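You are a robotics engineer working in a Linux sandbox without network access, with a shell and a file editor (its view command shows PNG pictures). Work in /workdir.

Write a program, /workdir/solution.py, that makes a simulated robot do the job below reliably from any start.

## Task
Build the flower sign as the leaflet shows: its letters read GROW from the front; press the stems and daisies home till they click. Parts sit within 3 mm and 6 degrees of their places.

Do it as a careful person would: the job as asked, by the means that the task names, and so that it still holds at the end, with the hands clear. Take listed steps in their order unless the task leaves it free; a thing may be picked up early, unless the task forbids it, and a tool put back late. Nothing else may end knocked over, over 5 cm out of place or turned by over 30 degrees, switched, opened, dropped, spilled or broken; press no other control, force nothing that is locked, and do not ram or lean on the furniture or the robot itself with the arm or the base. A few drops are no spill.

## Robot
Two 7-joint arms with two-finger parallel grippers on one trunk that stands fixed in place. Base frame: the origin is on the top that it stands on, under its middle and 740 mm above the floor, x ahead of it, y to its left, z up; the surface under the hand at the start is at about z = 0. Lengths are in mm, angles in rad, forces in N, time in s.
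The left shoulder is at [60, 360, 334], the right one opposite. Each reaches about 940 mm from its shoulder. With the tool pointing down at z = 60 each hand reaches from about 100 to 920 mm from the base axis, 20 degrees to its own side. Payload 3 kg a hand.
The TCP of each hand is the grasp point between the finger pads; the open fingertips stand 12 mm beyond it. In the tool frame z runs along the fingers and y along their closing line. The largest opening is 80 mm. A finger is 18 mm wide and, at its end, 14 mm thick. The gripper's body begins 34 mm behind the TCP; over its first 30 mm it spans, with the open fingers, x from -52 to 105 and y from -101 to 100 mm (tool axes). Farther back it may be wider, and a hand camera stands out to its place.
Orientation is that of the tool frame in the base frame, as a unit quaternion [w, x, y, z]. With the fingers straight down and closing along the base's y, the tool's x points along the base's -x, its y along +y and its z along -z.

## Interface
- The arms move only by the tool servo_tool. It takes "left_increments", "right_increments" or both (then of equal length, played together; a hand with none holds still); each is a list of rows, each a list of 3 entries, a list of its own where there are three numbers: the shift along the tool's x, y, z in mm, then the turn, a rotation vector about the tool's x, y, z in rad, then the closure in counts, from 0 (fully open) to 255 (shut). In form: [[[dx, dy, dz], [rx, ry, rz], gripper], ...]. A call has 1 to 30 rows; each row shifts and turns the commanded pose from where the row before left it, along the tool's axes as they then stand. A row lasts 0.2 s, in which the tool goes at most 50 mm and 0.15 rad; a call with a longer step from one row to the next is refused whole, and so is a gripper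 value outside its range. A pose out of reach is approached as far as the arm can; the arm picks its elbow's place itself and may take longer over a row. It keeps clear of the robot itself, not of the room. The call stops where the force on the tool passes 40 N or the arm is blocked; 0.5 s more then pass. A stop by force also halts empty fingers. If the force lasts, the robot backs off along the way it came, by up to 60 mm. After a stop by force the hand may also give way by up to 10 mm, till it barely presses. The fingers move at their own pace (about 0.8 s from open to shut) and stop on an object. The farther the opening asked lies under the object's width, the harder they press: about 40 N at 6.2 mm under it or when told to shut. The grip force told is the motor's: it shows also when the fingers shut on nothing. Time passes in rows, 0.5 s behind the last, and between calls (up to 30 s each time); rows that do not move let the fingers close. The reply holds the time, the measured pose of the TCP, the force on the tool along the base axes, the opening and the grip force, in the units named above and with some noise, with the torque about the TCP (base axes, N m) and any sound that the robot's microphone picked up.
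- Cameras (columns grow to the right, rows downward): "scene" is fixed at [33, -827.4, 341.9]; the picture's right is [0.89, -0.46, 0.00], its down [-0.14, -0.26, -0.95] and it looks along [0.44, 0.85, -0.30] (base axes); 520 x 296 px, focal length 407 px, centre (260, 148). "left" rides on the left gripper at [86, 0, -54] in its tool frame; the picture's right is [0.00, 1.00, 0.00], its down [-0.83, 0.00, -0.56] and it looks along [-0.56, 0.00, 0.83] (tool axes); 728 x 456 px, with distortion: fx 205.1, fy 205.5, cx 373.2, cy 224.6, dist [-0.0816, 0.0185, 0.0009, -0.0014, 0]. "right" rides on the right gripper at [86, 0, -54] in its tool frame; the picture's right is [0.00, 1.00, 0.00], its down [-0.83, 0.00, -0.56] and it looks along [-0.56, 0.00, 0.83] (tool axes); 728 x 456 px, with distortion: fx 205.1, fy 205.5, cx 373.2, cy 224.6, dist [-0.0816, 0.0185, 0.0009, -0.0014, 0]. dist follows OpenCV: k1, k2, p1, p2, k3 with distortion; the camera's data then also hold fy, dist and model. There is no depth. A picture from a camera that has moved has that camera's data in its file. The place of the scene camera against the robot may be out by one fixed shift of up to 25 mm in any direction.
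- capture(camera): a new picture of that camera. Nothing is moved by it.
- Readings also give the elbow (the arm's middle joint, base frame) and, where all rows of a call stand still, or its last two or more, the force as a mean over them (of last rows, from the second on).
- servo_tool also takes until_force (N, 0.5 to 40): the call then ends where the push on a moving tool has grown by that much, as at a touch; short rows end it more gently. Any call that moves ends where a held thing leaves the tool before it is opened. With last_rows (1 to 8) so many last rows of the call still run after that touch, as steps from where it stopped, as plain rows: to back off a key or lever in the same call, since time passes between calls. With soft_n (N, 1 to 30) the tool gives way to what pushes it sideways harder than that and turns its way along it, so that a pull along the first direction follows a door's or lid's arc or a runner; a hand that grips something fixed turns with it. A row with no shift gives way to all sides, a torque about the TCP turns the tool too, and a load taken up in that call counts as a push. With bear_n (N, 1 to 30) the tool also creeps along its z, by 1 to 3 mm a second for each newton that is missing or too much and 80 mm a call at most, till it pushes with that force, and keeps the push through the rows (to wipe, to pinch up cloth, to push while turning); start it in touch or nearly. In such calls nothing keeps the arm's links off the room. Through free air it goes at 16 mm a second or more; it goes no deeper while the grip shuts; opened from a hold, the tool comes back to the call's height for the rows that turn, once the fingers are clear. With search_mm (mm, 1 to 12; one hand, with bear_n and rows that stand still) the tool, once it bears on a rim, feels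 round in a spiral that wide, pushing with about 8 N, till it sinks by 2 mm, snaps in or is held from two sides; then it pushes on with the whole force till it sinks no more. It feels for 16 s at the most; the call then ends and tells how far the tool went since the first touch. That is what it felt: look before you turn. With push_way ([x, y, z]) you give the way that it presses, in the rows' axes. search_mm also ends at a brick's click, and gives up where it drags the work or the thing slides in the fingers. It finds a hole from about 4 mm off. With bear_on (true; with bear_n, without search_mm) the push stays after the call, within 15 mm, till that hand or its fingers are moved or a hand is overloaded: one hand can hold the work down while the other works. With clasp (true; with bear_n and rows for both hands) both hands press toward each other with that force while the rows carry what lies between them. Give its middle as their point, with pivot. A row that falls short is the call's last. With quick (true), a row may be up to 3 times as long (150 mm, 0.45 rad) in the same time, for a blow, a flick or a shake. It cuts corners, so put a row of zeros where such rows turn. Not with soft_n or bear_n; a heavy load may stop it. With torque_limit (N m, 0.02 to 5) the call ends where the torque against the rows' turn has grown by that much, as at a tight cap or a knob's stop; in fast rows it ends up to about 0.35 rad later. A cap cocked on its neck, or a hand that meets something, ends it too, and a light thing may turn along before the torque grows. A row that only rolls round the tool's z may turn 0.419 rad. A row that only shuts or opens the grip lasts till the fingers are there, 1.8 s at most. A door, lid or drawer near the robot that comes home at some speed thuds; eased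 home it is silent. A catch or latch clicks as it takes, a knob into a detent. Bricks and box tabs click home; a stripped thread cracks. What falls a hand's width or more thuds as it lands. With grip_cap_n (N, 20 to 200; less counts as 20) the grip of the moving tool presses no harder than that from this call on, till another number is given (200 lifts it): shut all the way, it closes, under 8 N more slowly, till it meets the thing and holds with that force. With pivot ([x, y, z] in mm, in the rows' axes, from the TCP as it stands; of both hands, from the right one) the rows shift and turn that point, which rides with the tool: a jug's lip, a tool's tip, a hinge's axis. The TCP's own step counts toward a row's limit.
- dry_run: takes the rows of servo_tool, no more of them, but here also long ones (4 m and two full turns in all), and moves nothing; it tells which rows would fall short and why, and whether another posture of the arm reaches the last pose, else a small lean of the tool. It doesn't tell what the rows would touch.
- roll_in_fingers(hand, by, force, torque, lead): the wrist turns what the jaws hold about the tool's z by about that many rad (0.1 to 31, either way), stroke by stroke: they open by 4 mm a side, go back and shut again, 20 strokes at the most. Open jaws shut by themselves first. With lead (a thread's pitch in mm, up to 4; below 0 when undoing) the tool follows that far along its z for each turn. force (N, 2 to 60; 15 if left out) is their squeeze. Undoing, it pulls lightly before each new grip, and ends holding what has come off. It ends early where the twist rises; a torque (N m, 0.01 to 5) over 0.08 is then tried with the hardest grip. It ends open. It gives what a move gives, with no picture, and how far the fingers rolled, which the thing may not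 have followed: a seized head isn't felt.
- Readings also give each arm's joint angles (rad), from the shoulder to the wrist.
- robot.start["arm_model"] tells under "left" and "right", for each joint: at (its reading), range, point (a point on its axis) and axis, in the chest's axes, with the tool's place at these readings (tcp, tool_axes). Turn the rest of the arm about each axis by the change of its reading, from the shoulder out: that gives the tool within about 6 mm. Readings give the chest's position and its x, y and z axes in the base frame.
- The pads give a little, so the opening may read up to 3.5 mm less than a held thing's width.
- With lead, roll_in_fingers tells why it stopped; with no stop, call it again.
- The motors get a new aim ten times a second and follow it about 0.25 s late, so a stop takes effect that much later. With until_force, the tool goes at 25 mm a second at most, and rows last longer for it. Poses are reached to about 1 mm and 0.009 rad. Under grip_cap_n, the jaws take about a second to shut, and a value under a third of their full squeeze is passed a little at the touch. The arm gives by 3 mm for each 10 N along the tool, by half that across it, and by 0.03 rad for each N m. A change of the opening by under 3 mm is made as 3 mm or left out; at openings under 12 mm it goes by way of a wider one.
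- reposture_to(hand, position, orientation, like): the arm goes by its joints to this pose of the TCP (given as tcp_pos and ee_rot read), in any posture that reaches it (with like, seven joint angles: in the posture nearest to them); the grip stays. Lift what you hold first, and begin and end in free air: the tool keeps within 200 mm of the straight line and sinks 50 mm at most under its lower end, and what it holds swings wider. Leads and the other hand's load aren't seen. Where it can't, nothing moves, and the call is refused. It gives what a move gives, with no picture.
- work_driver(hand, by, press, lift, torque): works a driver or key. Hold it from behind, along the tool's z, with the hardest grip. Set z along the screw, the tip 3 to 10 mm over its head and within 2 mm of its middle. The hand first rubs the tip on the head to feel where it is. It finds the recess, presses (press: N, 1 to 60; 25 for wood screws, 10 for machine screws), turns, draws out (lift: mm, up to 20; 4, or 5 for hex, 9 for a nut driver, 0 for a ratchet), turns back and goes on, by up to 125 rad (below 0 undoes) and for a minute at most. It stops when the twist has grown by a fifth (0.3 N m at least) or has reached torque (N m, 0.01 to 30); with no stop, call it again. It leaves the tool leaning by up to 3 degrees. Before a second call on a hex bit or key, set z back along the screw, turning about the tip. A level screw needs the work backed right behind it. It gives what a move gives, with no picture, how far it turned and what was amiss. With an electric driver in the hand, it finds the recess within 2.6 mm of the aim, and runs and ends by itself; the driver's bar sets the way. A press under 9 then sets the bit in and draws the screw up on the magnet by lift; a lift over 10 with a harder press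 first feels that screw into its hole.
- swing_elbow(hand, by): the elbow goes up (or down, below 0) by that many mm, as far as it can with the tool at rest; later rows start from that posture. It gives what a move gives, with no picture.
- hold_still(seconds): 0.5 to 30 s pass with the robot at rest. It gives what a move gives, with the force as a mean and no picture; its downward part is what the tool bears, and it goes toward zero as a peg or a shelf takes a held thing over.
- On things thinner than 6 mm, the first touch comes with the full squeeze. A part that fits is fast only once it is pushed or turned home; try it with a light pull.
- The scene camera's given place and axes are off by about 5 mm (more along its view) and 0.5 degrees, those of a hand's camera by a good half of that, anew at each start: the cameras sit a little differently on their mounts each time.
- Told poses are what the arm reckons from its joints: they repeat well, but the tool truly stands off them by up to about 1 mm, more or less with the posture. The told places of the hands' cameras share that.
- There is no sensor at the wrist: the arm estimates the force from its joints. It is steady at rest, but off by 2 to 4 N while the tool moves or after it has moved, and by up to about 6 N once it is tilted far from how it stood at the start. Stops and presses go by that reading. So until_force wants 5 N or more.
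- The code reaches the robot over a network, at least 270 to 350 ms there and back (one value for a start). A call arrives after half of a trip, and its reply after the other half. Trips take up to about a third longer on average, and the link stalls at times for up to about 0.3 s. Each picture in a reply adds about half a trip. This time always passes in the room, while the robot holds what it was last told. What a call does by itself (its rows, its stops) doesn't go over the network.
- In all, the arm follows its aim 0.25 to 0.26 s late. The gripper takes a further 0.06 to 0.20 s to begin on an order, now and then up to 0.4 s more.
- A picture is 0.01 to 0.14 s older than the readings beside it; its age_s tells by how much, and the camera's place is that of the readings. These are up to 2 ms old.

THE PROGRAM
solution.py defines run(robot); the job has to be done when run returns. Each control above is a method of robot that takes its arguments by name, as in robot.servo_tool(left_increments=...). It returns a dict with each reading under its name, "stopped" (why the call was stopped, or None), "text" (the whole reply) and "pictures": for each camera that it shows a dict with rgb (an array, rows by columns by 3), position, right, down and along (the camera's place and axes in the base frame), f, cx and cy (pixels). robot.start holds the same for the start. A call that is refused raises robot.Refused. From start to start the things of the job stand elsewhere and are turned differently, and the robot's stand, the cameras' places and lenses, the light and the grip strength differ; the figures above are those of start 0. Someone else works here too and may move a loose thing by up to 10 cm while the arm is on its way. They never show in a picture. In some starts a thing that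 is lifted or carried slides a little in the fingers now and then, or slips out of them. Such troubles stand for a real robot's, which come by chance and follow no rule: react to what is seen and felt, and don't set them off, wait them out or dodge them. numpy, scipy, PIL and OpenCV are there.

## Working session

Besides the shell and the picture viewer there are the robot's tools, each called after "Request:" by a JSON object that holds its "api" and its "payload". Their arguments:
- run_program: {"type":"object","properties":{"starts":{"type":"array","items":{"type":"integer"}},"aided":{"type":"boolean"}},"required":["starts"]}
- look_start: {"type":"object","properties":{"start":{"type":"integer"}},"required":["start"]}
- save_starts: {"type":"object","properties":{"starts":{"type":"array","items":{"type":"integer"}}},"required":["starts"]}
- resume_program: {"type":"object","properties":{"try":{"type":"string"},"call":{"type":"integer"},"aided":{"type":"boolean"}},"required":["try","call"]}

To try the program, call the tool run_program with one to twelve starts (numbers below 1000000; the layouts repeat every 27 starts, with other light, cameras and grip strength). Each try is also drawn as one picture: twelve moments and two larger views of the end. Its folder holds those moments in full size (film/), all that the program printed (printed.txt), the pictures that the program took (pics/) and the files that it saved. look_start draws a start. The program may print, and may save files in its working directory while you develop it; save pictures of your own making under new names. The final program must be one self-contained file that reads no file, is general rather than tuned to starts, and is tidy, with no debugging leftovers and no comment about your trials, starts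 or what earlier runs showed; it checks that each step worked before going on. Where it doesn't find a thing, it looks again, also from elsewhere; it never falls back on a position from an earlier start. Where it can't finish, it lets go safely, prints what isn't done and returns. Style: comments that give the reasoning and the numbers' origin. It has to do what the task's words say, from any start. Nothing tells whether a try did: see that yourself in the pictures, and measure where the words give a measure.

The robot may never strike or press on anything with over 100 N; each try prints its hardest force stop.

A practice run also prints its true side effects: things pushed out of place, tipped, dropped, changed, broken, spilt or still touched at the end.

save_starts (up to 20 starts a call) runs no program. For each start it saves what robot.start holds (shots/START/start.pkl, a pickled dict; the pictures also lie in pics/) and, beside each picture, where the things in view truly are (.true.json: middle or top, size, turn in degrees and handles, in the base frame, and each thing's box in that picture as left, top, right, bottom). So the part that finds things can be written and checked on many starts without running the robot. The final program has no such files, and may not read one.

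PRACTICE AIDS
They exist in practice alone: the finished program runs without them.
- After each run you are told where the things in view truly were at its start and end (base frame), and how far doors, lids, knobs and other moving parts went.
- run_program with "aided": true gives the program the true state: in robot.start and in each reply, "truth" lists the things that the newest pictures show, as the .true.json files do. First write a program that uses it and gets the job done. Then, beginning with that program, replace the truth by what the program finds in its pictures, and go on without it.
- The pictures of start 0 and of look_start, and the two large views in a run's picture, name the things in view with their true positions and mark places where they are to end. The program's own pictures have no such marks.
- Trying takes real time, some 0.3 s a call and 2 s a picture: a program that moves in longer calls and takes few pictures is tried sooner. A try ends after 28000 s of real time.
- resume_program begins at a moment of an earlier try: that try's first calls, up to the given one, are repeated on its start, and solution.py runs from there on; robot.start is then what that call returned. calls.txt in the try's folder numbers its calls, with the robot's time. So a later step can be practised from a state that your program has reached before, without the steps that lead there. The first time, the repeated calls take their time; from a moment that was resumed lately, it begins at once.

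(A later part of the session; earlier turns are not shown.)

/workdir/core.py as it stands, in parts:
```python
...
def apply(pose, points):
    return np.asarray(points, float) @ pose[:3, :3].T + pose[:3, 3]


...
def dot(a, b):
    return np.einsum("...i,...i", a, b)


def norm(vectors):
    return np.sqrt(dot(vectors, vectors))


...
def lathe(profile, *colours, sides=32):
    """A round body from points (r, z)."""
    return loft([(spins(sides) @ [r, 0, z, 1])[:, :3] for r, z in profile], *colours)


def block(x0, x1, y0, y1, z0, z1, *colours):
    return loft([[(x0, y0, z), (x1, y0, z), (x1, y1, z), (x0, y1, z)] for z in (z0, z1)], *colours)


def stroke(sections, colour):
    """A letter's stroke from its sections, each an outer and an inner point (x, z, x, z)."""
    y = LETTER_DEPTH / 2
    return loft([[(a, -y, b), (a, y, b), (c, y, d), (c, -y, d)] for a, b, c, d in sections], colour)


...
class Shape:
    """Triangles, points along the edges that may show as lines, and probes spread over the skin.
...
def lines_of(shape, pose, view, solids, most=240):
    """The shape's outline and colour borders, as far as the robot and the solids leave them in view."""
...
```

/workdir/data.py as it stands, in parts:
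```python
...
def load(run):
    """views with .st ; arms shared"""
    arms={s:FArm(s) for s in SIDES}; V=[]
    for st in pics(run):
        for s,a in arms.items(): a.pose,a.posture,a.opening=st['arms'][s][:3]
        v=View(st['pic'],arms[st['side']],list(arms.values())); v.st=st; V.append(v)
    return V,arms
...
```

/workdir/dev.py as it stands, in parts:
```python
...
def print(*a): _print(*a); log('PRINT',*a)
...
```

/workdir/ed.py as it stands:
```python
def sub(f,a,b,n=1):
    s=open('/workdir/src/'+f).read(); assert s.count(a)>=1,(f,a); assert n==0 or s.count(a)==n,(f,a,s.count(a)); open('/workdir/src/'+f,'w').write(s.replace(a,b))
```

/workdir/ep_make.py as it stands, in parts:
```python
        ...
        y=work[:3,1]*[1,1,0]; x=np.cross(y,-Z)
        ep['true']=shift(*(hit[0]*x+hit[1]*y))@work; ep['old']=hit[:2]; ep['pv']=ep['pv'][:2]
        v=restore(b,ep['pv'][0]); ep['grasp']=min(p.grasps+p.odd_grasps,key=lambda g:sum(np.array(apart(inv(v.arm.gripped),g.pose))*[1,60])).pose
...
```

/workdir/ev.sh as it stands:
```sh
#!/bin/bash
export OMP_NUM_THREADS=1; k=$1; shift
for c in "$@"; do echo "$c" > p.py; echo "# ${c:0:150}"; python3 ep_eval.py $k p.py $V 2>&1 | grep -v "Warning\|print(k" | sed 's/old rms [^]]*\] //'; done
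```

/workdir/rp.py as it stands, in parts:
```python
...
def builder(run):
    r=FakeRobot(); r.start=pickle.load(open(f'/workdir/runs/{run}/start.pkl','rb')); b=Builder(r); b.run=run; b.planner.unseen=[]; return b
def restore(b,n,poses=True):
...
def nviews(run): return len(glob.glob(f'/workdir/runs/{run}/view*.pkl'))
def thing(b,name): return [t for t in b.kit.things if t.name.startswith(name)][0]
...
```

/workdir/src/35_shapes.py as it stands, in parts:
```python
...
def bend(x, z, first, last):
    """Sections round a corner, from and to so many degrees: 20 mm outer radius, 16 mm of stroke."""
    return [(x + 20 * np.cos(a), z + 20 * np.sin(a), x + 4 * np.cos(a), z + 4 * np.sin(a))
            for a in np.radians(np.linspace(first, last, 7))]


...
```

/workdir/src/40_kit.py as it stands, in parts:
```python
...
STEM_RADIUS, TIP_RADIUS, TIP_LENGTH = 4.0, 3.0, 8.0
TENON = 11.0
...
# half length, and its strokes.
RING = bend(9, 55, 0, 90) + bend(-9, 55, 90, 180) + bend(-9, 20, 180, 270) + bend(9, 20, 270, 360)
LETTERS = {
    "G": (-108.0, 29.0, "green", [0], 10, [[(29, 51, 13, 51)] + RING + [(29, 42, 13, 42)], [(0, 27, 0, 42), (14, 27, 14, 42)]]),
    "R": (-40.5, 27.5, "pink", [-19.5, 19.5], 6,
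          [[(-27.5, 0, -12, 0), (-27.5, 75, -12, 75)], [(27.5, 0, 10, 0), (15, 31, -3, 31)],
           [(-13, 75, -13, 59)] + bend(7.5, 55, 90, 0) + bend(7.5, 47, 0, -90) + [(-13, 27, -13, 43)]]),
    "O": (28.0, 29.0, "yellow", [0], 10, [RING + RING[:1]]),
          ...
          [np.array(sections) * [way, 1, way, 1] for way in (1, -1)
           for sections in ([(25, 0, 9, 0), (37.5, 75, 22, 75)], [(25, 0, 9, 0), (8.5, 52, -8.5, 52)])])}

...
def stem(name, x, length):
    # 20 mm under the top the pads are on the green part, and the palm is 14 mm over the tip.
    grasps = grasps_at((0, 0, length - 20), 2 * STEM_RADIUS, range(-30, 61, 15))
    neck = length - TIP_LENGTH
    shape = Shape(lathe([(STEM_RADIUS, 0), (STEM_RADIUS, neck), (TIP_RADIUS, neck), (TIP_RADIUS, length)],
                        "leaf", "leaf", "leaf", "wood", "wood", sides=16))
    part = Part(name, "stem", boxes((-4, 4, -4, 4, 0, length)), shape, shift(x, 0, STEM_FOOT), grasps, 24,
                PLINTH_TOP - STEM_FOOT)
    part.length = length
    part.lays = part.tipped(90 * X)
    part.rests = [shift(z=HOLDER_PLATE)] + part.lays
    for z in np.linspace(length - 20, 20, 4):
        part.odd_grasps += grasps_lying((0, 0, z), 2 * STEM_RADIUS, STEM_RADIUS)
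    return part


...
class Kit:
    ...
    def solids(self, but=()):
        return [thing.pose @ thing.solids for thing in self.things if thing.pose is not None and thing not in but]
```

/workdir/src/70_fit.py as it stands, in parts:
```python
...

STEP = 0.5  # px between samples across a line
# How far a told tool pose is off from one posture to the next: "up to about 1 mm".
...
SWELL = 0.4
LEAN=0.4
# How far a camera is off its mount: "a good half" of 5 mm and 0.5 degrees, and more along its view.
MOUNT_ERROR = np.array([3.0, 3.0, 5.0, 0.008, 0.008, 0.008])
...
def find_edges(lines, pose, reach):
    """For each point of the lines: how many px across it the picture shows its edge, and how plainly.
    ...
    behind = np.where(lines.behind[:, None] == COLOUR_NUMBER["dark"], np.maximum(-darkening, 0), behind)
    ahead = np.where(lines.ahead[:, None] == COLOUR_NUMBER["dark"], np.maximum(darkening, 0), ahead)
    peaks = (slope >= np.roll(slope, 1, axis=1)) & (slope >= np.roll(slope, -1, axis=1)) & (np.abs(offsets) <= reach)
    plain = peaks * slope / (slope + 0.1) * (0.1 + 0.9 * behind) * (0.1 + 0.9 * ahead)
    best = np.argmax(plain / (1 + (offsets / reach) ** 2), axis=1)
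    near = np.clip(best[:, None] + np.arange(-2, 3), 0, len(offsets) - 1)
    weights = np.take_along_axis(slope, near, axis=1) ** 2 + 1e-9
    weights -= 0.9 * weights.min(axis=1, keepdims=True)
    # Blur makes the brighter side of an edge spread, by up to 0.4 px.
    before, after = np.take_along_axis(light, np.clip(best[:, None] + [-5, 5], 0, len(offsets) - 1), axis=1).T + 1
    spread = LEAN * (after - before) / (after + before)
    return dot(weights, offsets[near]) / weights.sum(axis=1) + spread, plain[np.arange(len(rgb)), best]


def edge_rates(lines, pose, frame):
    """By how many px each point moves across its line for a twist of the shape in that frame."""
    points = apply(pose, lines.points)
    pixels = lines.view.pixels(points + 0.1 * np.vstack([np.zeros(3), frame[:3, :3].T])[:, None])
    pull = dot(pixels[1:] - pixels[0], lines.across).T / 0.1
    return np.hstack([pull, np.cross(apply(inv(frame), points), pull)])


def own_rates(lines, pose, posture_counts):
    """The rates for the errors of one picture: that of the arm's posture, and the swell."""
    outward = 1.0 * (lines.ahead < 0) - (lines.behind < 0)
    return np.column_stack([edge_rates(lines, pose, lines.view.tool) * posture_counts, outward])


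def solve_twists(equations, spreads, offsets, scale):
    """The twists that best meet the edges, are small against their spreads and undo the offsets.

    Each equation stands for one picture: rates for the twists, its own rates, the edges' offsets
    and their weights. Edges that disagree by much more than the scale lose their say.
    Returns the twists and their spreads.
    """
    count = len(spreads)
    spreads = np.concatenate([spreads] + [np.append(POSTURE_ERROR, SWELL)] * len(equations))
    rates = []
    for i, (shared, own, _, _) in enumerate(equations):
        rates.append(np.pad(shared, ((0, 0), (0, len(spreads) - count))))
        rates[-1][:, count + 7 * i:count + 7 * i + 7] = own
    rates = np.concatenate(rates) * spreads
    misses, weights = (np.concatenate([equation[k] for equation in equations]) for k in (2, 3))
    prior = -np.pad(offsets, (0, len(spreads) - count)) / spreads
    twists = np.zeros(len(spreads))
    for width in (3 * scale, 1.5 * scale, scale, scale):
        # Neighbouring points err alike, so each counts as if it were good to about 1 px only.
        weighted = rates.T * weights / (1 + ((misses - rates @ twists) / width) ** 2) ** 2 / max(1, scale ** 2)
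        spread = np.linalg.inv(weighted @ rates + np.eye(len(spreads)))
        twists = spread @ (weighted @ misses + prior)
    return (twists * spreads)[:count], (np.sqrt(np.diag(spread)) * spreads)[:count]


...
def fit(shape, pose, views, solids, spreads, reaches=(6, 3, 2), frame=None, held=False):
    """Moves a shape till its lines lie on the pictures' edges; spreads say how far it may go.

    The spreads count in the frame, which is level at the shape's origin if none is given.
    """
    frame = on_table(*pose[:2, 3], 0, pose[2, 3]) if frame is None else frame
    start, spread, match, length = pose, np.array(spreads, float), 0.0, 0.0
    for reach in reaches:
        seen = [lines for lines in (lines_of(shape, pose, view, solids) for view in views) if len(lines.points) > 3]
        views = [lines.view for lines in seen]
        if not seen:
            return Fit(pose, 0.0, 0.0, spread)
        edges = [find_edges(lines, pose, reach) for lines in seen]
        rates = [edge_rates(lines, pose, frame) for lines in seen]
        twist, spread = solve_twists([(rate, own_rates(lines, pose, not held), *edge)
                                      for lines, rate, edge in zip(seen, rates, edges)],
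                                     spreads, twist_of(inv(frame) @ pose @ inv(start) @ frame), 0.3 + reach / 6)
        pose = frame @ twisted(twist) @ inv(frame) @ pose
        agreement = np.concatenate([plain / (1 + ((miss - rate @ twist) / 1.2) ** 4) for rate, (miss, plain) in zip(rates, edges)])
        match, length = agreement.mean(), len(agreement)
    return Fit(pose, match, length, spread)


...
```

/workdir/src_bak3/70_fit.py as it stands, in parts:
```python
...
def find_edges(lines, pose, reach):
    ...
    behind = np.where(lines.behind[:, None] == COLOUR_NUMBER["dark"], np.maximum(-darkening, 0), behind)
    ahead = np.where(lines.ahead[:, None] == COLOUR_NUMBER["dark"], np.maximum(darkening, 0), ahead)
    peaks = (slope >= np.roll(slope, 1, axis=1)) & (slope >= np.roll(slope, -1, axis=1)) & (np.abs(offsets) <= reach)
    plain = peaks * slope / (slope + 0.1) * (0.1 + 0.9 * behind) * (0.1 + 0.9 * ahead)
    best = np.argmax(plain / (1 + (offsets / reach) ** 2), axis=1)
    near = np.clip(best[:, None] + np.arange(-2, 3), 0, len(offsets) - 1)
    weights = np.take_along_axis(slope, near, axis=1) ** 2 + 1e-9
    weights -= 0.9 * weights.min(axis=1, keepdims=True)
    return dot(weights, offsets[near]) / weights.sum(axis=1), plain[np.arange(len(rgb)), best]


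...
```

View /workdir/v/a.png

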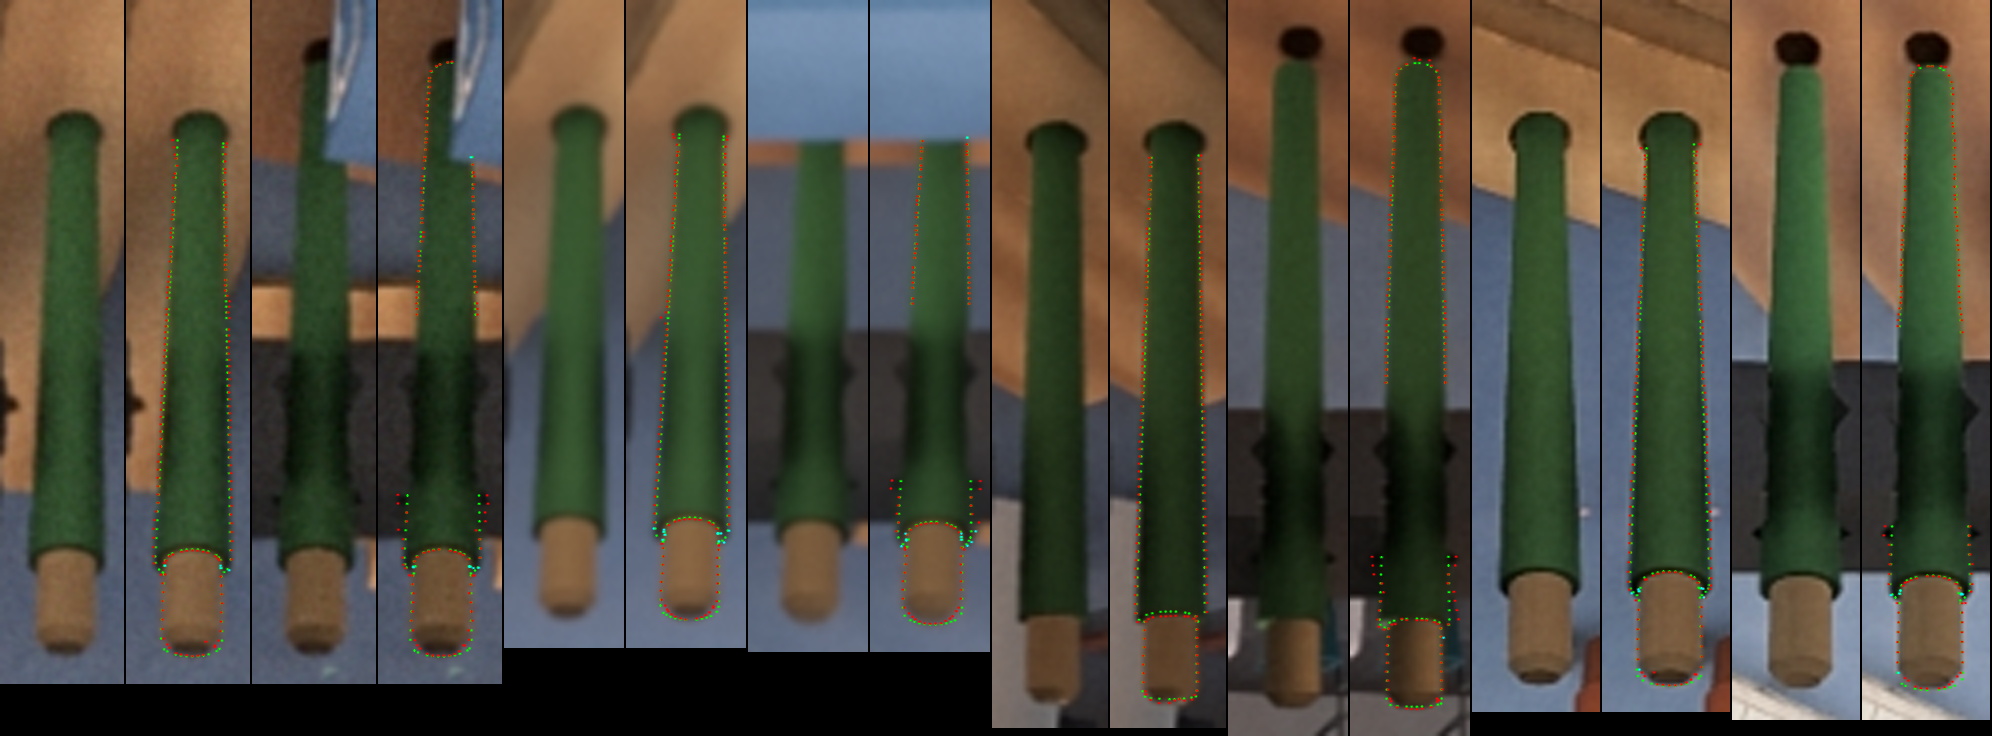

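```bash
cd /workdir; sed -i "s/ep\['pv'\]=ep\['pv'\]\[:2\]/ep['pv']=sorted(set(ep['pv'][:2]+[int(hit[2])]))/" ep_make.py; export OMP_NUM_THREADS=1; python3 ep_make.py 028
cat > t56.py <<'E'
"""fit shape parameters over many views"""
from rp import *
import rp, multiprocessing as mp
rp.SWELL=0.15
def bend2(x,z,a0,a1,r,s):
    ri=max(r-s,0.3); e=r-s-ri
    return [(x+r*np.cos(a),z+r*np.sin(a),x+e*np.sign(np.cos(np.radians((a0+a1)/2)))+ri*np.cos(a),z+e*np.sign(np.sin(np.radians((a0+a1)/2)))+ri*np.sin(a)) for a in np.radians(np.linspace(a0,a1,7))]
def ring(w,r,s,H=75): return bend2(w-r,H-r,0,90,r,s)+bend2(r-w,H-r,90,180,r,s)+bend2(r-w,r,180,270,r,s)+bend2(w-r,r,270,360,r,s)
def mk(name,q):
    if name=='stem':
        return lambda L:Shape(lathe([(q['R']-q['cf'],0),(q['R'],q['cf']),(q['R'],L+q['dl']-q['tip']),(q['r'],L+q['dl']-q['tip']),(q['r'],L+q['dl']-q['ct']),(q['r']-q['ct'],L+q['dl'])],*['leaf']*4,*['wood']*3,sides=16))
    x,hw,col,ten,ht,_=LETTERS[name]; w=q['w']; s=q.get('s'); r=q.get('r'); H=q['H']
    if name=='G': S=[[(w,q['jaw'],w-s,q['jaw'])]+ring(w,r,s,H)+[(w,q['bar'],w-s,q['bar'])],[(q['bx'],q['bb'],q['bx'],q['bar']),(w-s+1,q['bb'],w-s+1,q['bar'])]]
    if name=='O': R=ring(w,r,s,H); S=[R+R[:1]]
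    if name=='R': S=[[(-w,0,s-w,0),(-w,H,s-w,H)],[(w,0,q['l0'],0),(q['l1'],q['bb'],q['l2'],q['bb'])],[(s-w-1,H,s-w-1,H-s)]+bend2(q['bw']-r,H-r,90,0,r,s)+bend2(q['bw']-r,q['bb']+r,0,-90,r,s)+[(s-w-1,q['bb'],s-w-1,q['bb']+s)]]
    if name=='W': S=[np.array(a)*[k,1,k,1] for k in (1,-1) for a in ([(q['f0'],0,q['f1'],0),(w,H,q['t'],H)],[(q['f0'],0,q['f1'],0),(q['m'],q['mh'],-q['m'],q['mh'])])]
    rp.LETTER_DEPTH=q['D']
    sh=Shape(*[stroke(a,col) for a in S],*[block(t-ht,t+ht,-4.5,4.5,-TENON,0,'wood') for t in ten],angular=True); return lambda L:sh
Q={'G':dict(w=29,H=75,D=18,r=19.5,s=15.5,jaw=52,bar=41.5,bb=27,bx=0),'O':dict(w=29,H=75,D=18,r=19.5,s=15.5),'R':dict(w=27.5,H=75,D=18,bw=27.8,r=18.5,s=15.5,bb=27,l0=10,l1=15,l2=-3),
   'W':dict(w=37.5,H=75,D=18,t=22,f0=25,f1=9,m=9,mh=52),'stem':dict(R=4,r=3,cf=.8,ct=.8,tip=8,dl=0)}
FIX={'H','D','w','R','dl'}
def job(name):
    items=[]
    for run in [d[5:] for d in sorted(glob.glob('runs/028_start*'))]:
        b=builder(run); got=0; last=-9
        for n in range(nviews(run)):
            if n-last<2 or got>=8: continue
            st=pickle.load(open(f'/workdir/runs/{run}/view%03d.pkl'%n,'rb')); cam=np.array(st['pic']['position'])
            for p in (b.kit.stems if name=='stem' else [thing(b,name)]):
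                P=st['poses'][p.name]; held=st['arms'][st['side']]['part']==p.name
                if held and got>=5: continue
                if not held and (P is None or norm(cam-apply(P,p.shape.middle))>170 or (got>=2 and p.name not in st['fitted'])): continue
                v=restore(b,n); so=b.sight.solids(p); f=fit(p.shape,p.pose,[v],so,[2,2,1,.02,.02,.02],(7,4,2),held=True)
                if f.match>.4 and f.length>50:
                    E=v.arm.camera_error; v.arm=type('A',(),dict(mount=v.arm.mount,camera_error=E)); v.st=None; v.rgb=v.rgb.astype(np.uint8)
                    items.append((v,f.pose,so,getattr(p,'length',0))); got+=1; last=n; break
    def score(q):
        m=mk(name,q); sh={L:m(L) for L in {i[3] for i in items}}; tot=0
        for v,pose,so,L in items:
            u=v.rgb; v.rgb=u.astype(np.float32); f=fit(sh[L],pose,[v],so,[1,1,.6,.015,.015,.015],(3,2),held=True)
            l=lines_of(sh[L],f.pose,v,so); m_,w=find_edges(l,f.pose,3); v.rgb=u
            tot+=(w/(1+(m_/.6)**2)).mean()
        return tot/len(items)
    q=dict(Q[name]); s0=score(q); print(name,len(items),'start %.4f'%s0,flush=True)
    for step in (.7,.35):
        for k in q:
            if k in FIX: continue
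            st=step*(.4 if name=='stem' and k=='r' else 1)
            for way in (1,-1):
                ok=False
                while q[k]+way*st>0.05 or name!='stem':
                    s=score({**q,k:q[k]+way*st})
                    if s<=s0+1e-4: break
                    s0=s; q[k]+=way*st; ok=True
                if ok: break
    print(name,'%.4f'%s0,{k:round(v,2) for k,v in q.items()},{k:[round(score({**q,k:q[k]+d*(.3 if k in 'RD' else 1)})-s0,4) for d in (-.5,.5)] for k in q if k in FIX},flush=True)
with mp.Pool(2) as P: P.map(job,['G','stem','R','W','O'],chunksize=1)
E
time python3 t56.py | sed 's/np.float64//g'
```

```text
125
G 75 start 0.5033
stem 92 start 0.5997
stem 0.6025 {'R': 4, 'r': 3, 'cf': 0.8, 'ct': 0.8, 'tip': 7.65, 'dl': 0} {'R': [(-0.0633), (-0.0171)], 'dl': [(-0.0087), (0.0036)]}
R 65 start 0.5137
G 0.5190 {'w': 29, 'H': 75, 'D': 18, 'r': 18.8, 's': 16.2, 'jaw': 52.7, 'bar': 41.5, 'bb': 26.65, 'bx': -0.7} {'w': [(-0.0269), (-0.0274)], 'H': [(-0.0059), (-0.0091)], 'D': [(-0.0109), (-0.0069)]}
W 70 start 0.4556
R 0.5294 {'w': 27.5, 'H': 75, 'D': 18, 'bw': 27.8, 'r': 17.45, 's': 16.2, 'bb': 27, 'l0': 11.4, 'l1': 15.7, 'l2': -1.95} {'w': [(-0.0016), (-0.017)], 'H': [(-0.0064), (-0.0102)], 'D': [(-0.0223), (0.0085)]}
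W 0.4571 {'w': 37.5, 'H': 75, 'D': 18, 't': 22, 'f0': 24.65, 'f1': 9, 'm': 9, 'mh': 52} {'w': [(-0.0102), (-0.0231)], 'H': [(-0.0166), (-0.0076)], 'D': [(-0.0142), (0.0)]}
O 69 start 0.4786
O 0.5037 {'w': 29, 'H': 75, 'D': 18, 'r': 18.1, 's': 16.2} {'w': [(-0.0124), (-0.0303)], 'H': [(-0.004), (-0.0068)], 'D': [(-0.0212), (-0.0031)]}
real	1m1.486s
user	1m48.413s
sys	0m1.332s
```

```bash
cd /workdir; cat src/78_plan.py; cat src/80_job.py
```

```text
# --------------------------------------------------------------------------------------------
# Planning: which arm takes a part with which grasp, and where it looks from.
# --------------------------------------------------------------------------------------------

NO_LOAD = boxes()
TOWERS = np.concatenate([FOOT[side] @ column(75, 400) for side in SIDES])  # the arms' upright parts
# A place for a part, in the frame of a base (None: the table), and how deep the part goes in there.
Spot = namedtuple("Spot", "base pose entry is_seat", defaults=[False])
# A way to take or leave a part, and the spot that it is taken to. Costs under EASY are everyday work.
Option = namedtuple("Option", "cost side grasp station spot", defaults=[None])
EASY = 3.3


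def pose_of(spot):
    return spot.pose if spot.base is None else spot.base.pose @ spot.pose


def openings_for(grasp):
    """From the opening that is best to the narrowest that will do, which is 2.5 mm clear on each side."""
    return np.minimum(80.0, grasp.width + np.array([9, 7, 5]))


def grasp_of(arm):
    return Grasp(inv(arm.hold), arm.opening + 1, 0.0)


def raised(side, point):
    """An arm out of the way: nearly upright, its shoulder's narrow side toward the point."""
    way = inv(FOOT[side])[:2, 3] + point[:2]
    return np.array([np.arctan2(way[1], way[0]) * SIGN[side][0], -0.25, 0, 0.7, 0, 1.6, 0])


class Planner:
    def __init__(self, kit, arms, sight):
        self.kit, self.arms, self.sight = kit, arms, sight
        self.shunned = {side: [] for side in SIDES}  # stations where work went wrong
        self.unseen = [boxes((-1000, 1000, -1000, 1000, 0, 250))]  # kept out of till the table has been seen
        self.bare_table = np.zeros((0, 3))  # points where the pictures showed nothing but the top

    def room(self, side, but=(), clear_of=None):
        """The room of one arm, with the other as it stands or raised clear of a point."""
        other = self.arms[OTHER[side]]
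        held = [arm.part for arm in self.arms.values()]
        posture = other.posture if clear_of is None else raised(other.side, clear_of)
        return Room(side, self.sight.solids(*but, *held) + self.unseen, posture, other.boxes(), self.shunned[side])

    def stops(self, arm, posture):
        """The postures by which an arm gets to this one: on a roomy way if there is one."""
        # Nothing but the leaflet (265 mm) stands higher than the finished sign (157 mm).
        high = 290 if self.kit.leaflet.pose is None else 165
        for height, widening, berth, effort in ((high, 0.15, 14, 200), (high, 0.06, 0, 800), (0, 0.0, 0, 1000)):
            way = WayFinder(self.room(arm.side), arm.posture, posture, arm.boxes(), height, widening, berth).way(effort)
            if way is not None:
                return [stop for a, b in zip(way, way[1:]) for stop in short_legs(arm.side, a, b)]
        raise Trouble(f"there is no clear way for the {arm.side} arm")

    def viewpoint(self, thing, point, distance, dislike):
        """The best arm and station for a picture of a point; dislike rates the directions of view."""
        best = None
        solids = np.concatenate([FIXED, TOWERS, *self.sight.solids(thing, *[arm.part for arm in self.arms.values()])])
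        for side, arm in self.arms.items():
            tools = np.concatenate([spins(24) @ turn(np.radians(lean) * Y) @ DOWN for lean in (-15, 0, 15, 34)])
            cameras = tools @ arm.mount
            ways = cameras[:, :3, 2]
            tools[:, :3, 3] = point - distance * ways - cameras[:, :3, 3]
            room = self.room(side, clear_of=point)
            # An arm that holds a part does the looking itself: to make way it would have to lift it high.
            costs = dislike(ways) + 4.0 * (box_ranges(point, -ways, solids) < distance) + 6.0 * (self.arms[OTHER[side]].part is not None)
            free = room.hand_gap(tools, arm.boxes()) > TRAVEL_GAP + 10
            station = best_station(room, tools[free], tools[free], costs[free], arm.boxes(), NO_LOAD, arm.posture)
            if station:
                cost = station.cost + 0.002 * norm(arm.pose[:3, 3] - point)
                best = Option(cost, side, None, station) if best is None or cost < best.cost else best
        return best

    def station(self, side, part, pose, grasp):
        """The best way for one arm to take or leave the part at a pose with this grasp, or None."""
        works = part.levelled(pose) @ part.spins @ grasp.pose
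        works = works[works[:, 2, 2] < 0.1]
        if not len(works) or norm(pose[:2, 3] - FOOT[side][:2, 3]) > 1000:
            return None
        room = self.room(side, but=[part], clear_of=pose[:3, 3])
        hand, load = hand_boxes(openings_for(grasp)[-1]), inv(grasp.pose) @ part.solids
        works = works[box_gaps(works[:, None] @ as_guarded(hand), GUARDS) > SELF_GAP]
        gap = room.hand_gap(works, hand)
        works, gap = works[gap > WORK_GAP], gap[gap > WORK_GAP]
        lift = np.zeros(len(works))
        # Near an arm's foot the hand hovers a little farther out, where the guard lets it travel.
        aside = shift(*sum(30 * unit(way) * (norm(way) < 260) for way in (pose[:2, 3] - foot[:2, 3] for foot in FOOT.values())))
        for up in range(25, 260, 20):
            waiting = np.nonzero((lift == 0) & (gap > WORK_GAP))[0]
            if len(waiting):
                higher = shift(z=up) @ works[waiting]
                gap[waiting] = np.minimum(gap[waiting], room.hand_gap(higher, hand))
                free = np.ones(len(waiting), bool)
                for hovers in np.unique([higher, aside @ higher], axis=0):
                    free &= room.hand_gap(hovers, np.concatenate([hand, load])) > TRAVEL_GAP + 2
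                    free &= box_gaps(hovers[:, None] @ hand, pose @ part.solids) > TRAVEL_GAP + 2
                lift[waiting[free]] = up * (up > 40)
        works, gap, lift = (values[(lift > 0) & (gap > WORK_GAP)] for values in (works, gap, lift))
        hovers = aside @ works
        hovers[:, 2, 3] += lift
        lean = np.arccos(np.clip(-works[:, 2, 2], -1, 1))
        costs = np.interp(gap, (WORK_GAP, 4, 10), (0.9, 0.4, 0)) + 0.8 * lean
        return best_station(room, works, hovers, costs, hand, load, self.arms[side].posture)

    def gap_on_way_down(self, side, part, work, hover, opening):
        way = [shift(z=up) @ work for up in np.arange(0, hover[2, 3] - work[2, 3] + 10, 10)]
        return self.room(side, but=[part]).hand_gap(way, hand_boxes(opening)).min()

    def opening(self, side, part, grasp, station):
        """The widest opening that leaves 3 mm to the things, or as much as the narrowest leaves."""
        gaps = np.array([self.gap_on_way_down(side, part, station.work, station.hover, opening) for opening in openings_for(grasp)])
        return openings_for(grasp)[np.argmax(gaps > min(3, gaps[-1] - 0.3))]

    def options(self, part, pose):
        """All arms and grasps that work at the pose, the best first."""
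        grasps = part.grasps if pose[2, 2] > np.cos(0.15) else part.grasps + part.odd_grasps
        found = [(side, grasp, self.station(side, part, pose, grasp)) for side in SIDES for grasp in grasps]
        return sorted((Option(station.cost + grasp.cost, side, grasp, station) for side, grasp, station in found if station),
                      key=lambda option: option.cost)

    def seat(self, part):
        return Spot(self.kit.plinth, part.seat, part.entry, True)

    def best_to(self, spot, part, options, limit=np.inf):
        """The best of the options whose grasp also works at the spot, with the cost of both; or None."""
        best = None
        for option in options:
            if option.cost + option.grasp.cost + 0.2 < limit:
                station = self.station(option.side, part, pose_of(spot), option.grasp)
                if station and option.cost + option.grasp.cost + station.cost < limit:
                    limit = option.cost + option.grasp.cost + station.cost
                    best = option._replace(cost=limit, spot=spot)
        return best

    def handiest(self, spots, part, sides):
        """The free ones of the spots, those first that are open and at a good reach for these arms."""
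        rated = []
        for spot in spots:
            pose = pose_of(spot)
            gap = box_gaps((pose @ part.solids)[None], np.concatenate([FEET, FIXED[1:], *self.sight.solids(part, spot.base)]))[0]
            if gap > (30 if spot.base is None else 8):
                rated.append((sum((norm(pose[:2, 3] - FOOT[side][:2, 3]) - 480) ** 2 for side in sides) - 500 * gap, spot))
        return [spot for _, spot in sorted(rated, key=lambda pair: pair[0])]

    def table_spots(self, part, sides, poses, count):
        """The poses at so many places on the bare table that lie well apart."""
        chosen = []
        for spot in self.handiest([Spot(None, shift(*point), 0.0) for point in self.bare_table], part, sides):
            if len(chosen) < count and all(apart(spot.pose, other)[0] > 90 for other in chosen):
                chosen.append(spot.pose)
        return [Spot(None, place @ pose, 0.0) for place in chosen for pose in poses]

    def spots(self, part, sides):
        """Free places where the part can be stood, the best first."""
        kit = self.kit
        if part.kind == "letter":
            slots = [(kit.letter_holder, shift(x, y, HOLDER_TOP)) for x in (-47, 0, 47) for y in (-35, 35)]
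            slots += [(kit.plinth, other.seat) for other in kit.letters if {part.name, other.name} == {"G", "O"}]  # same tenon
            slots = [Spot(base, pose @ twin, TENON) for base, pose in slots for twin in part.twins]
        else:
            slots = [Spot(kit.flower_holder, shift(x, 40, HOLDER_PLATE), 20.0) for x in (-40, 40) if part.kind == "stem"]
        slots = self.handiest([slot for slot in slots if slot.base.pose is not None], part, sides)
        if part.kind == "letter":  # at a pinch it stands on its tenons
            return slots + self.table_spots(part, sides, shift(z=TENON) @ spins(6), 3)
        return slots if part.kind == "stem" else self.table_spots(part, sides, spins(1), 12)

    def relay(self, part, takes, limit=np.inf):
        """The best of the takes to a spot from which a new grasp gets the part to its seat; or None."""
        leaves, best = takes and self.options(part, pose_of(self.seat(part))), None
        for spot in self.spots(part, (takes[0].side, leaves[0].side)) if leaves else []:
            trouble = 3.0 if spot.base is None and part.kind == "letter" else 1.0
            second = self.best_to(spot, part, leaves[:10], limit - trouble)
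            first = second and self.best_to(spot, part, takes[:16], limit - trouble)
            if first:
                limit = max(first.cost, second.cost) + trouble
                best = first._replace(cost=limit)
                if limit < EASY + 1:
                    break
        return best

    def lay_down(self, part, takes):
        """The best of the takes to lay a fallen part on the open table, where there is room for a better grasp."""
        for lay in part.lays if takes else []:
            for spot in self.table_spots(part, SIDES, spins(4) @ lay, 3):
                found = self.best_to(spot, part, takes[:16])
                if found:
                    return found._replace(cost=found.cost + 5)
        return None

    def take(self, part):
        """The best way to take a part toward its seat, or None."""
        takes = self.options(part, part.pose)
        direct = self.best_to(self.seat(part), part, takes)
        if direct and direct.cost < EASY + 1:
            return direct
        return self.relay(part, takes, direct.cost if direct else np.inf) or direct or (None if part.is_upright() else self.lay_down(part, takes))

    def order(self, parts):
        """The parts in an order in which none shuts out a later one, and the hardest is about easiest."""
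        places = [part.pose for part in parts]

        @functools.cache
        def cost(part, place, later):
            for other in parts:
                other.fitted = other is not part and other not in dict(later)
            for other, its_place in later + ((part, place),):
                other.pose = places[its_place]
            take = self.take(part)
            return take.cost if take else np.inf

        def search(pending, limit):
            for i, (part, place) in enumerate(pending):
                later = pending[:i] + pending[i + 1:]
                rest = search(later, limit) if cost(part, place, later) < limit else None
                if rest is not None:
                    return [(part, place)] + rest
            return None if pending else []

        def crowding(pair):  # a seat near an arm's foot leaves the hand few choices, so it is tried first
            return min(norm(pose_of(self.seat(pair[0]))[:2, 3] - FOOT[side][:2, 3]) for side in SIDES)

        # The pots are alike, so either may go on either stem.
        shares = itertools.permutations(range(len(parts))) if parts[0].kind == "pot" else [range(len(parts))]
        starts = [tuple(sorted(zip(parts, share), key=crowding)) for share in shares]
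        found = next(filter(None, (search(start, limit) for limit in (EASY, 4.3, 5.5, 7, 10, 100) for start in starts)), None)
        for part, place in found or starts[0]:
            part.fitted, part.pose = False, places[place]
        if not found:
            for part in parts:
                part.lose()  # one of them may have been misjudged, so they are looked at anew
            raise Trouble("no way was found to bring the " + " and the ".join(part.name for part in parts) + " into place")
        return [part for part, _ in found]

    def new_spot(self, arm, toward_seat):
        """Where the held part can go as it is held: its seat, a spot for a new grasp, or any spot."""
        part = arm.part
        held = [Option(0.0, arm.side, grasp_of(arm), None)]
        found = toward_seat and (self.best_to(self.seat(part), part, held) or self.relay(part, held))
        found = found or next(filter(None, (self.best_to(spot, part, held) for spot in self.spots(part, [arm.side]))), None)
        found = found or self.lay_down(part, held)
        if not found:
            raise Trouble(f"there is no place where the {part.name} can be set down")
        return found.spot


# --------------------------------------------------------------------------------------------
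# Getting about and looking round.
# --------------------------------------------------------------------------------------------

# Where a camera looks straight down from, with y on its arm's side. The first set covers all
# that the arms reach; the second shows what stood behind something in the first.
SURVEYS = [((140, 680, 480), (380, 450, 500), (380, 100, 500)), ((330, 720, 460), (540, 280, 460), (250, 30, 460))]
LOOKING_DOWN = turn(np.pi * unit(X + Y))


class Scout:
    def __init__(self, robot):
        self.robot, self.kit = robot, Kit()
        self.arms = {side: Arm(robot, side) for side in SIDES}
        self.sight = Sight(self.kit, list(self.arms.values()))
        self.planner = Planner(self.kit, self.arms, self.sight)

    def look(self, arm):
        """A picture, after a rest that lets the arm catch up with its aim."""
        arm.read(self.robot.hold_still(seconds=0.5))
        return View(self.robot.capture(camera=arm.side)["pictures"][arm.side], arm, self.sight.arms)

    def travel(self, arm, posture):
        arm.back_out()
        for _ in range(4):
            kept_to_plan = all(arm.reposture(stop) for stop in self.planner.stops(arm, posture))
            distance, angle = apart(arm.pose, tool_pose(arm.side, posture))
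            if kept_to_plan or distance < 5 and angle < 0.05:
                return
        raise Trouble(f"the {arm.side} arm does not keep to its way")

    def go_to(self, arm, station):
        """Raises the other arm if it is at all in the way, and goes to the station's hover pose."""
        other, point = self.arms[OTHER[arm.side]], station.work[:3, 3]
        postures = np.array([station.posture, follow(arm.side, [station.posture], station.work[None])[0][0]])
        slack, best = (self.planner.room(arm.side, clear_of=where).arm_slack(postures, arm.boxes()) for where in (None, point))
        clear = raised(other.side, point)
        with self.shunning(arm, station):
            if np.abs(other.posture - clear)[1:].max() > 0.3 or np.any(slack < best - 1):
                try:
                    self.travel(other, clear)
                except Trouble:  # this arm may itself be in the way of that
                    self.travel(arm, READY)
                    self.travel(other, clear)
            self.travel(arm, station.posture)

    @contextlib.contextmanager
    def shunning(self, arm, station):
        """If what is done within goes wrong, other stations are preferred from then on."""
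        try:
            yield
        except Trouble:
            self.planner.shunned[arm.side].append(station)
            raise

    def survey(self, eyes):
        views = []
        for arm, (x, y, z) in itertools.product(self.arms.values(), eyes):
            foot = FOOT[arm.side][:3, 3]
            eye = np.array([x, y * np.sign(foot[1]), z])
            outward = np.arctan2(eye[1] - foot[1], eye[0] - foot[0])  # the fingers then hide the far side only
            asides = np.array([0, -0.3, 0.3])
            tools = np.array([on_table(*eye[:2], outward + aside, z) for aside in asides]) @ LOOKING_DOWN @ inv(arm.mount)
            station = best_station(self.planner.room(arm.side, clear_of=eye), tools, tools, np.abs(asides), arm.boxes(), NO_LOAD, arm.posture)
            if station and arm.part is None:
                self.go_to(arm, station)
                arm.grip(80)
                views.append(self.look(arm))
        return views

    def views_of(self, thing, point, distance, best_way):
        """Pictures of a point, each from a new side and about along or against the best way."""
        taken = []

        def dislike(ways):
            return 3 * (1 - np.abs(ways @ best_way)) + sum(np.interp(ways @ way, (0.6, 1), (0, 4)) for way in taken)

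        for _ in range(4):
            option = self.planner.viewpoint(thing, point, distance, dislike)
            if option:
                self.go_to(self.arms[option.side], option.station)
                view = self.look(self.arms[option.side])
                taken.append(view.pose[:3, 2])
                yield view

    def get_overview(self):
        """Finds where the cameras sit and where everything stands."""
        for arm in self.arms.values():
            arm.move(shift(z=420 - arm.pose[2, 3]) @ arm.pose)
        views = []
        for eyes in SURVEYS:
            if any(thing.pose is None for thing in self.kit.things):
                views += self.survey(eyes)
                if self.kit.plinth.pose is not None or self.sight.calibrate(views):
                    self.sight.find_lost(views)
        if self.kit.plinth.pose is None:
            raise Trouble("the plinth was not found")
        self.planner.unseen, self.planner.bare_table = [], self.sight.bare_table(views)

    def find_again(self, needed):
        """Looks for needed things that were lost: round their last place, and then all over."""
        def take_in(views):
            self.sight.lose_moved(views)
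            self.sight.find_lost(views)

        for thing in needed:
            if thing.pose is None and thing.last_pose is not None:
                take_in(list(itertools.islice(self.views_of(thing, thing.middle(), 330, Z), 2)))
        for eyes in SURVEYS:
            if any(thing.pose is None for thing in needed):
                take_in(self.survey(eyes))
        for thing in needed:
            if thing.pose is None:
                raise Trouble(f"the {thing.name} was not found")

    def inspect(self, part):
        """A closer look, to tell which way a G or an R faces or how a tipped part lies."""
        views = []
        for view in self.views_of(part, part.middle(), 220, part.pose[:3, 1] if part.kind == "letter" else np.zeros(3)):
            views.append(view)
            if part.is_upright():
                second, best = sorted((self.sight.fit(part, part.pose @ twin, views, RESTING, NEAR_REACHES) for twin in part.twins),
                                      key=lambda found: found.match)
                if best.match > max(CLEARLY_FOUND, 1.25 * second.match):
                    break
            else:
                best = best_of([self.sight.fit(part, part.pose @ twin, views, ANYHOW, NEAR_REACHES) for twin in part.twins]
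                               + [self.sight.find(part, views, part.middle(), 30)] * (len(views) > 1))
                if len(views) > 1:
                    break
        if not views or best.match < FOUND:
            part.lose()
            raise Trouble(f"the {part.name} does not show at its place")
        part.pose, part.inspected = best.pose, True

    def review(self, parts, views):
        """Makes sure that the parts sit in their places, by the given pictures or else by new ones."""
        plinth = self.kit.plinth
        doubted = [part for part in parts if not (views and self.sight.shows_seated(part, views))]
        if doubted:
            middle = np.mean([apply(plinth.pose @ part.seat, part.shape.middle) for part in doubted], axis=0)
            for view in self.views_of(doubted[0], middle, 260, plinth.pose[:3, 1]):
                self.sight.confirm(plinth, view)
                views = views + [view]
                doubted = [part for part in doubted if not self.sight.shows_seated(part, [view])]
                if not doubted:
                    break
        # What was felt to go home is taken again only if it is plainly elsewhere, or plainly not there.
        for part in doubted:
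            at_seat = self.sight.fit_at_seat(part, views)
            found = best_of([at_seat, self.sight.find(part, views, middle, 300)])
            if found.match > CLEARLY_FOUND and not self.sight.is_seated(part, found.pose):
                part.fitted, part.pose, part.inspected = False, found.pose, False
                raise Trouble(f"the {part.name} shows out of its place")
            if at_seat.length > 150 and at_seat.match < 0.6 * FOUND:
                part.fitted = False
                part.lose()
                raise Trouble(f"the {part.name} does not show in its place")
        return doubted
```

```bash
cd /workdir; python3 - <<'E'
from ed import sub
sub('35_shapes.py','''20 mm outer radius, 16 mm of stroke."""
    return [(x + 20 * np.cos(a), z + 20 * np.sin(a), x + 4 * np.cos(a), z + 4 * np.sin(a))''','''18 mm outer radius, 16 mm of stroke."""
    return [(x + 18 * np.cos(a), z + 18 * np.sin(a), x + 2 * np.cos(a), z + 2 * np.sin(a))''')
sub('40_kit.py','RING = bend(9, 55, 0, 90) + bend(-9, 55, 90, 180) + bend(-9, 20, 180, 270) + bend(9, 20, 270, 360)','RING = bend(11, 57, 0, 90) + bend(-11, 57, 90, 180) + bend(-11, 18, 180, 270) + bend(11, 18, 270, 360)')
sub('40_kit.py','''    "G": (-108.0, 29.0, "green", [0], 10, [[(29, 51, 13, 51)] + RING + [(29, 42, 13, 42)], [(0, 27, 0, 42), (14, 27, 14, 42)]]),''','''    "G": (-108.0, 29.0, "green", [0], 10,
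          [[(29, 52.6, 13, 52.6)] + RING + [(29, 41.5, 13, 41.5)], [(-0.5, 26.5, -0.5, 41.5), (14, 26.5, 14, 41.5)]]),''')
sub('40_kit.py','''[[(-27.5, 0, -12, 0), (-27.5, 75, -12, 75)], [(27.5, 0, 10, 0), (15, 31, -3, 31)],
           [(-13, 75, -13, 59)] + bend(7.5, 55, 90, 0) + bend(7.5, 47, 0, -90) + [(-13, 27, -13, 43)]]),''','''[[(-27.5, 0, -11.5, 0), (-27.5, 75, -11.5, 75)], [(27.5, 0, 11.4, 0), (15.3, 28, -2.4, 28)],
           [(-13, 75, -13, 59)] + bend(9.8, 57, 90, 0) + bend(9.8, 45, 0, -90) + [(-13, 27, -13, 43)]]),''')
sub('40_kit.py','''[(25, 0, 9, 0), (37.5, 75, 22, 75)], [(25, 0, 9, 0), (8.5, 52, -8.5, 52)]''','''[(24.7, 0, 9, 0), (37.5, 75, 22, 75)], [(24.7, 0, 9, 0), (9, 52, -9, 52)]''')
sub('40_kit.py','''    shape = Shape(lathe([(STEM_RADIUS, 0), (STEM_RADIUS, neck), (TIP_RADIUS, neck), (TIP_RADIUS, length)],
                        "leaf", "leaf", "leaf", "wood", "wood", sides=16))''','''    profile = [(STEM_RADIUS - 0.7, 0), (STEM_RADIUS, 0.7), (STEM_RADIUS, neck),
               (TIP_RADIUS, neck), (TIP_RADIUS, length - 0.7), (TIP_RADIUS - 0.7, length)]
    shape = Shape(lathe(profile, *["leaf"] * 4, *["wood"] * 3, sides=16))''')
sub('70_fit.py','''        rates = [edge_rates(lines, pose, frame) for lines in seen]
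        twist, spread = solve_twists([(rate, own_rates(lines, pose, not held), *edge)
                                      for lines, rate, edge in zip(seen, rates, edges)],''','''        rates = [edge_rates(lines, pose, frame) for lines in seen]
        twist, spread = solve_twists([(rate, own_rates(lines, pose, not held), miss, plain * rarity(lines))
                                      for lines, rate, (miss, plain) in zip(seen, rates, edges)],''')
sub('70_fit.py','''def solve_twists(equations''','''RARE=0
def rarity(lines):
    alike = (np.abs(lines.across @ lines.across.T) ** 16).sum(axis=1)
    return (alike.mean() / alike) ** RARE


def solve_twists(equations''')
E
./ev.sh letter,stem "SWELL=0.01" "SWELL=0.15"  "SWELL=0.15;HELD[[0,4]]=1.5,.025" "SWELL=0.15;RARE=.5;HELD[[0,4]]=1.5,.025" "SWELL=0.05;RARE=1;HELD[[0,4]]=1.5,.025" "SWELL=0.05;RARE=.5;HELD[[0,2,4]]=1.5,.8,.025"
```

```text
# SWELL=0.01
letter 49 lost 0 new mean [0.03 0.07 0.34 0.06] rms [1.14 0.32 0.59 1.1 ] max [2.71 0.95 1.23 2.2 ]
stem 30 lost 1 new mean [-0.4  -0.19 -0.27 -0.38] rms [1.45 0.44 0.56 1.69] max [3.2  1.11 0.85 3.6 ]
# SWELL=0.15
letter 49 lost 0 new mean [-0.05  0.07  0.3  -0.02] rms [1.15 0.32 0.54 1.1 ] max [2.61 0.94 1.11 2.14]
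stem 30 lost 1 new mean [-0.55 -0.18 -0.32 -0.84] rms [1.45 0.43 0.6  1.61] max [3.21 1.1  0.94 3.58]
# SWELL=0.15;HELD[[0,4]]=1.5,.025
letter 49 lost 0 new mean [ 0.1   0.07  0.28 -0.02] rms [1.55 0.32 0.55 1.1 ] max [6.46 0.94 1.1  2.14]
stem 30 lost 1 new mean [-0.39 -0.18 -0.34 -0.85] rms [1.34 0.43 0.63 1.61] max [3.09 1.09 1.01 3.58]
# SWELL=0.15;RARE=.5;HELD[[0,4]]=1.5,.025
letter 49 lost 0 new mean [ 0.14  0.07  0.26 -0.  ] rms [1.59 0.32 0.53 1.07] max [6.52 0.91 1.1  2.22]
stem 30 lost 1 new mean [-0.43 -0.17 -0.4  -1.65] rms [1.43 0.45 0.75 2.13] max [3.74 1.11 1.23 4.41]
# SWELL=0.05;RARE=1;HELD[[0,4]]=1.5,.025
letter 49 lost 0 new mean [0.22 0.07 0.28 0.05] rms [1.6  0.32 0.55 1.06] max [6.33 0.87 1.21 2.19]
stem 30 lost 2 new mean [-0.42 -0.1  -0.49 -2.23] rms [1.74 0.59 0.88 2.74] max [5.11 1.84 1.42 5.02]
# SWELL=0.05;RARE=.5;HELD[[0,2,4]]=1.5,.8,.025
letter 49 lost 0 new mean [0.22 0.07 0.51 0.05] rms [1.41 0.32 0.68 1.06] max [5.9  0.93 1.39 2.23]
stem 30 lost 1 new mean [-0.35 -0.16 -0.27 -1.24] rms [1.38 0.45 0.75 1.88] max [3.78 1.1  1.05 3.95]
```

```bash
cd /workdir; cp src_bak3/70_fit.py src/70_fit.py; python3 - <<'E'
from ed import sub
sub('70_fit.py','''    return dot(weights, offsets[near]) / weights.sum(axis=1), plain[np.arange(len(rgb)), best]
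''','''    # Blur makes the brighter side of an edge spread, by up to 0.4 px.
    before, after = np.take_along_axis(light, np.clip(best[:, None] + [-5, 5], 0, len(offsets) - 1), axis=1).T + 1
    spread = LEAN * (after - before) / (after + before)
    return dot(weights, offsets[near]) / weights.sum(axis=1) + spread, plain[np.arange(len(rgb)), best]
''')
sub('70_fit.py','STEP = 0.5 ','LEAN=0.4\nSTEP = 0.5 ')
E
V=1 ./ev.sh stem "HELD[[0,4]]=1.5,.025"; ./ev.sh stem "LEAN=.3;HELD[[0,4]]=1.5,.025" "LEAN=.55;HELD[[0,4]]=1.5,.025"  "HELD[[0,4]]=3,.05" "HELD[[0,4]]=3,.012"
```

```text
# HELD[[0,4]]=1.5,.025
100 long stem    r-15   n1    old [ 0.16 -0.62] new [ 1.42 -0.7    nan  2.44]
100 short stem   l0     n80  ? old [-3.5  0. ] new [-2.8   0.04 -0.84 -3.4 ]
100 short stem   l0     n80  ? old [-3.5  0. ] new [-2.88  0.03 -0.82 -1.86]
100 short stem   l0     n58   old [-1.37  0.5 ] new [ 0.05  0.47  0.46 -2.22]
103 long stem    r-30   n80  ? old [-3.5  0. ] new [ 0.76 -0.26  0.56 -1.3 ]
103 long stem    r-30   n44   old [-1.11  0.27] new [-1.47  0.21 -0.45 -2.43]
103 short stem   r0     n40  ? old [-3.5  0. ] new [nan nan nan nan]
103 short stem   r0     n40  ? old [-3.5  0. ] new [-3.51  0.08 -0.41 -3.17]
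103 short stem   r0     n40  ? old [-3.5  0. ] new [-2.1   0.08 -0.48 -3.59]
104 long stem    r30    n1    old [0.12 0.09] new [ 0.47 -0.11   nan -0.2 ]
104 short stem   l0     n36   old [-2.98 -0.32] new [-2.56 -0.36 -0.93 -2.36]
106 long stem    r30    n1    old [ 0.06 -0.52] new [ 0.45 -0.46   nan  1.2 ]
106 short stem   r0     n2    old [-0.19 -0.19] new [ 0.1  -0.15   nan -0.36]
82  short stem   r0     n1    old [-0.64 -0.24] new [ 1.21 -0.2    nan  0.4 ]
82  long stem    l0     n1    old [-0.84 -0.27] new [-0.14 -0.03   nan -1.36]
86  short stem   l0     n1    old [-0.22 -0.62] new [ 0.61 -0.57   nan  1.4 ]
86  long stem    r15    n1    old [-0.3  -0.32] new [ 0.42 -0.22   nan  0.44]
88  short stem   l-15   n16   old [-0.76 -0.78] new [ 0.3  -0.85  0.19  0.35]
88  long stem    l0     n2    old [-0.68  0.06] new [ 0.71 -0.01   nan  2.23]
89  long stem    r30    n1    old [ 0.11 -0.98] new [ 0.28 -0.8    nan  0.17]
89  short stem   r-30   n8   ? old [-3.5  0. ] new [-1.63  0.06  0.72 -1.65]
89  short stem   r-15   n36   old [-2.72 -0.12] new [-1.18 -0.12  0.04 -0.66]
90  long stem    r15    n1    old [ 0.3  -0.75] new [ 0.32 -0.59   nan  1.39]
90  short stem   r0     n1    old [-0.83  0.06] new [-0.06  0.01   nan  0.24]
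93  long stem    r15    n3    old [0.49 0.75] new [ 1.15  0.69 -0.61  1.53]
93  short stem   r0     n2    old [-0.46  0.08] new [0.77 0.07  nan 0.72]
94  long stem    l0     n1    old [-0.35 -0.01] new [-0.29 -0.17   nan -0.09]
94  short stem   l0     n16   old [-0.81 -1.09] new [-0.07 -1.11 -0.65  0.11]
95  short stem   r0     n3    old [-1.02  0.28] new [-0.11  0.23 -0.65 -0.07]
95  long stem    r0     n3    old [ 0.3  -0.43] new [ 1.05 -0.64 -0.58  1.22]
stem 30 lost 1 new mean [-0.3  -0.19 -0.3  -0.37] rms [1.37 0.44 0.6  1.69] max [3.51 1.11 0.93 3.59]
# LEAN=.3;HELD[[0,4]]=1.5,.025
stem 30 lost 1 new mean [-0.37 -0.2  -0.32 -0.56] rms [1.41 0.44 0.61 1.69] max [3.91 1.11 0.96 3.47]
# LEAN=.55;HELD[[0,4]]=1.5,.025
stem 30 lost 1 new mean [-0.2  -0.19 -0.26  0.15] rms [1.34 0.44 0.58 1.9 ] max [2.92 1.12 0.93 4.52]
# HELD[[0,4]]=3,.05
stem 30 lost 1 new mean [-0.28 -0.18 -0.33 -0.37] rms [1.4  0.43 0.62 1.69] max [4.08 1.11 0.98 3.61]
# HELD[[0,4]]=3,.012
stem 30 lost 1 new mean [-0.43 -0.19 -0.32 -0.37] rms [1.49 0.44 0.61 1.69] max [3.23 1.11 0.96 3.59]
```

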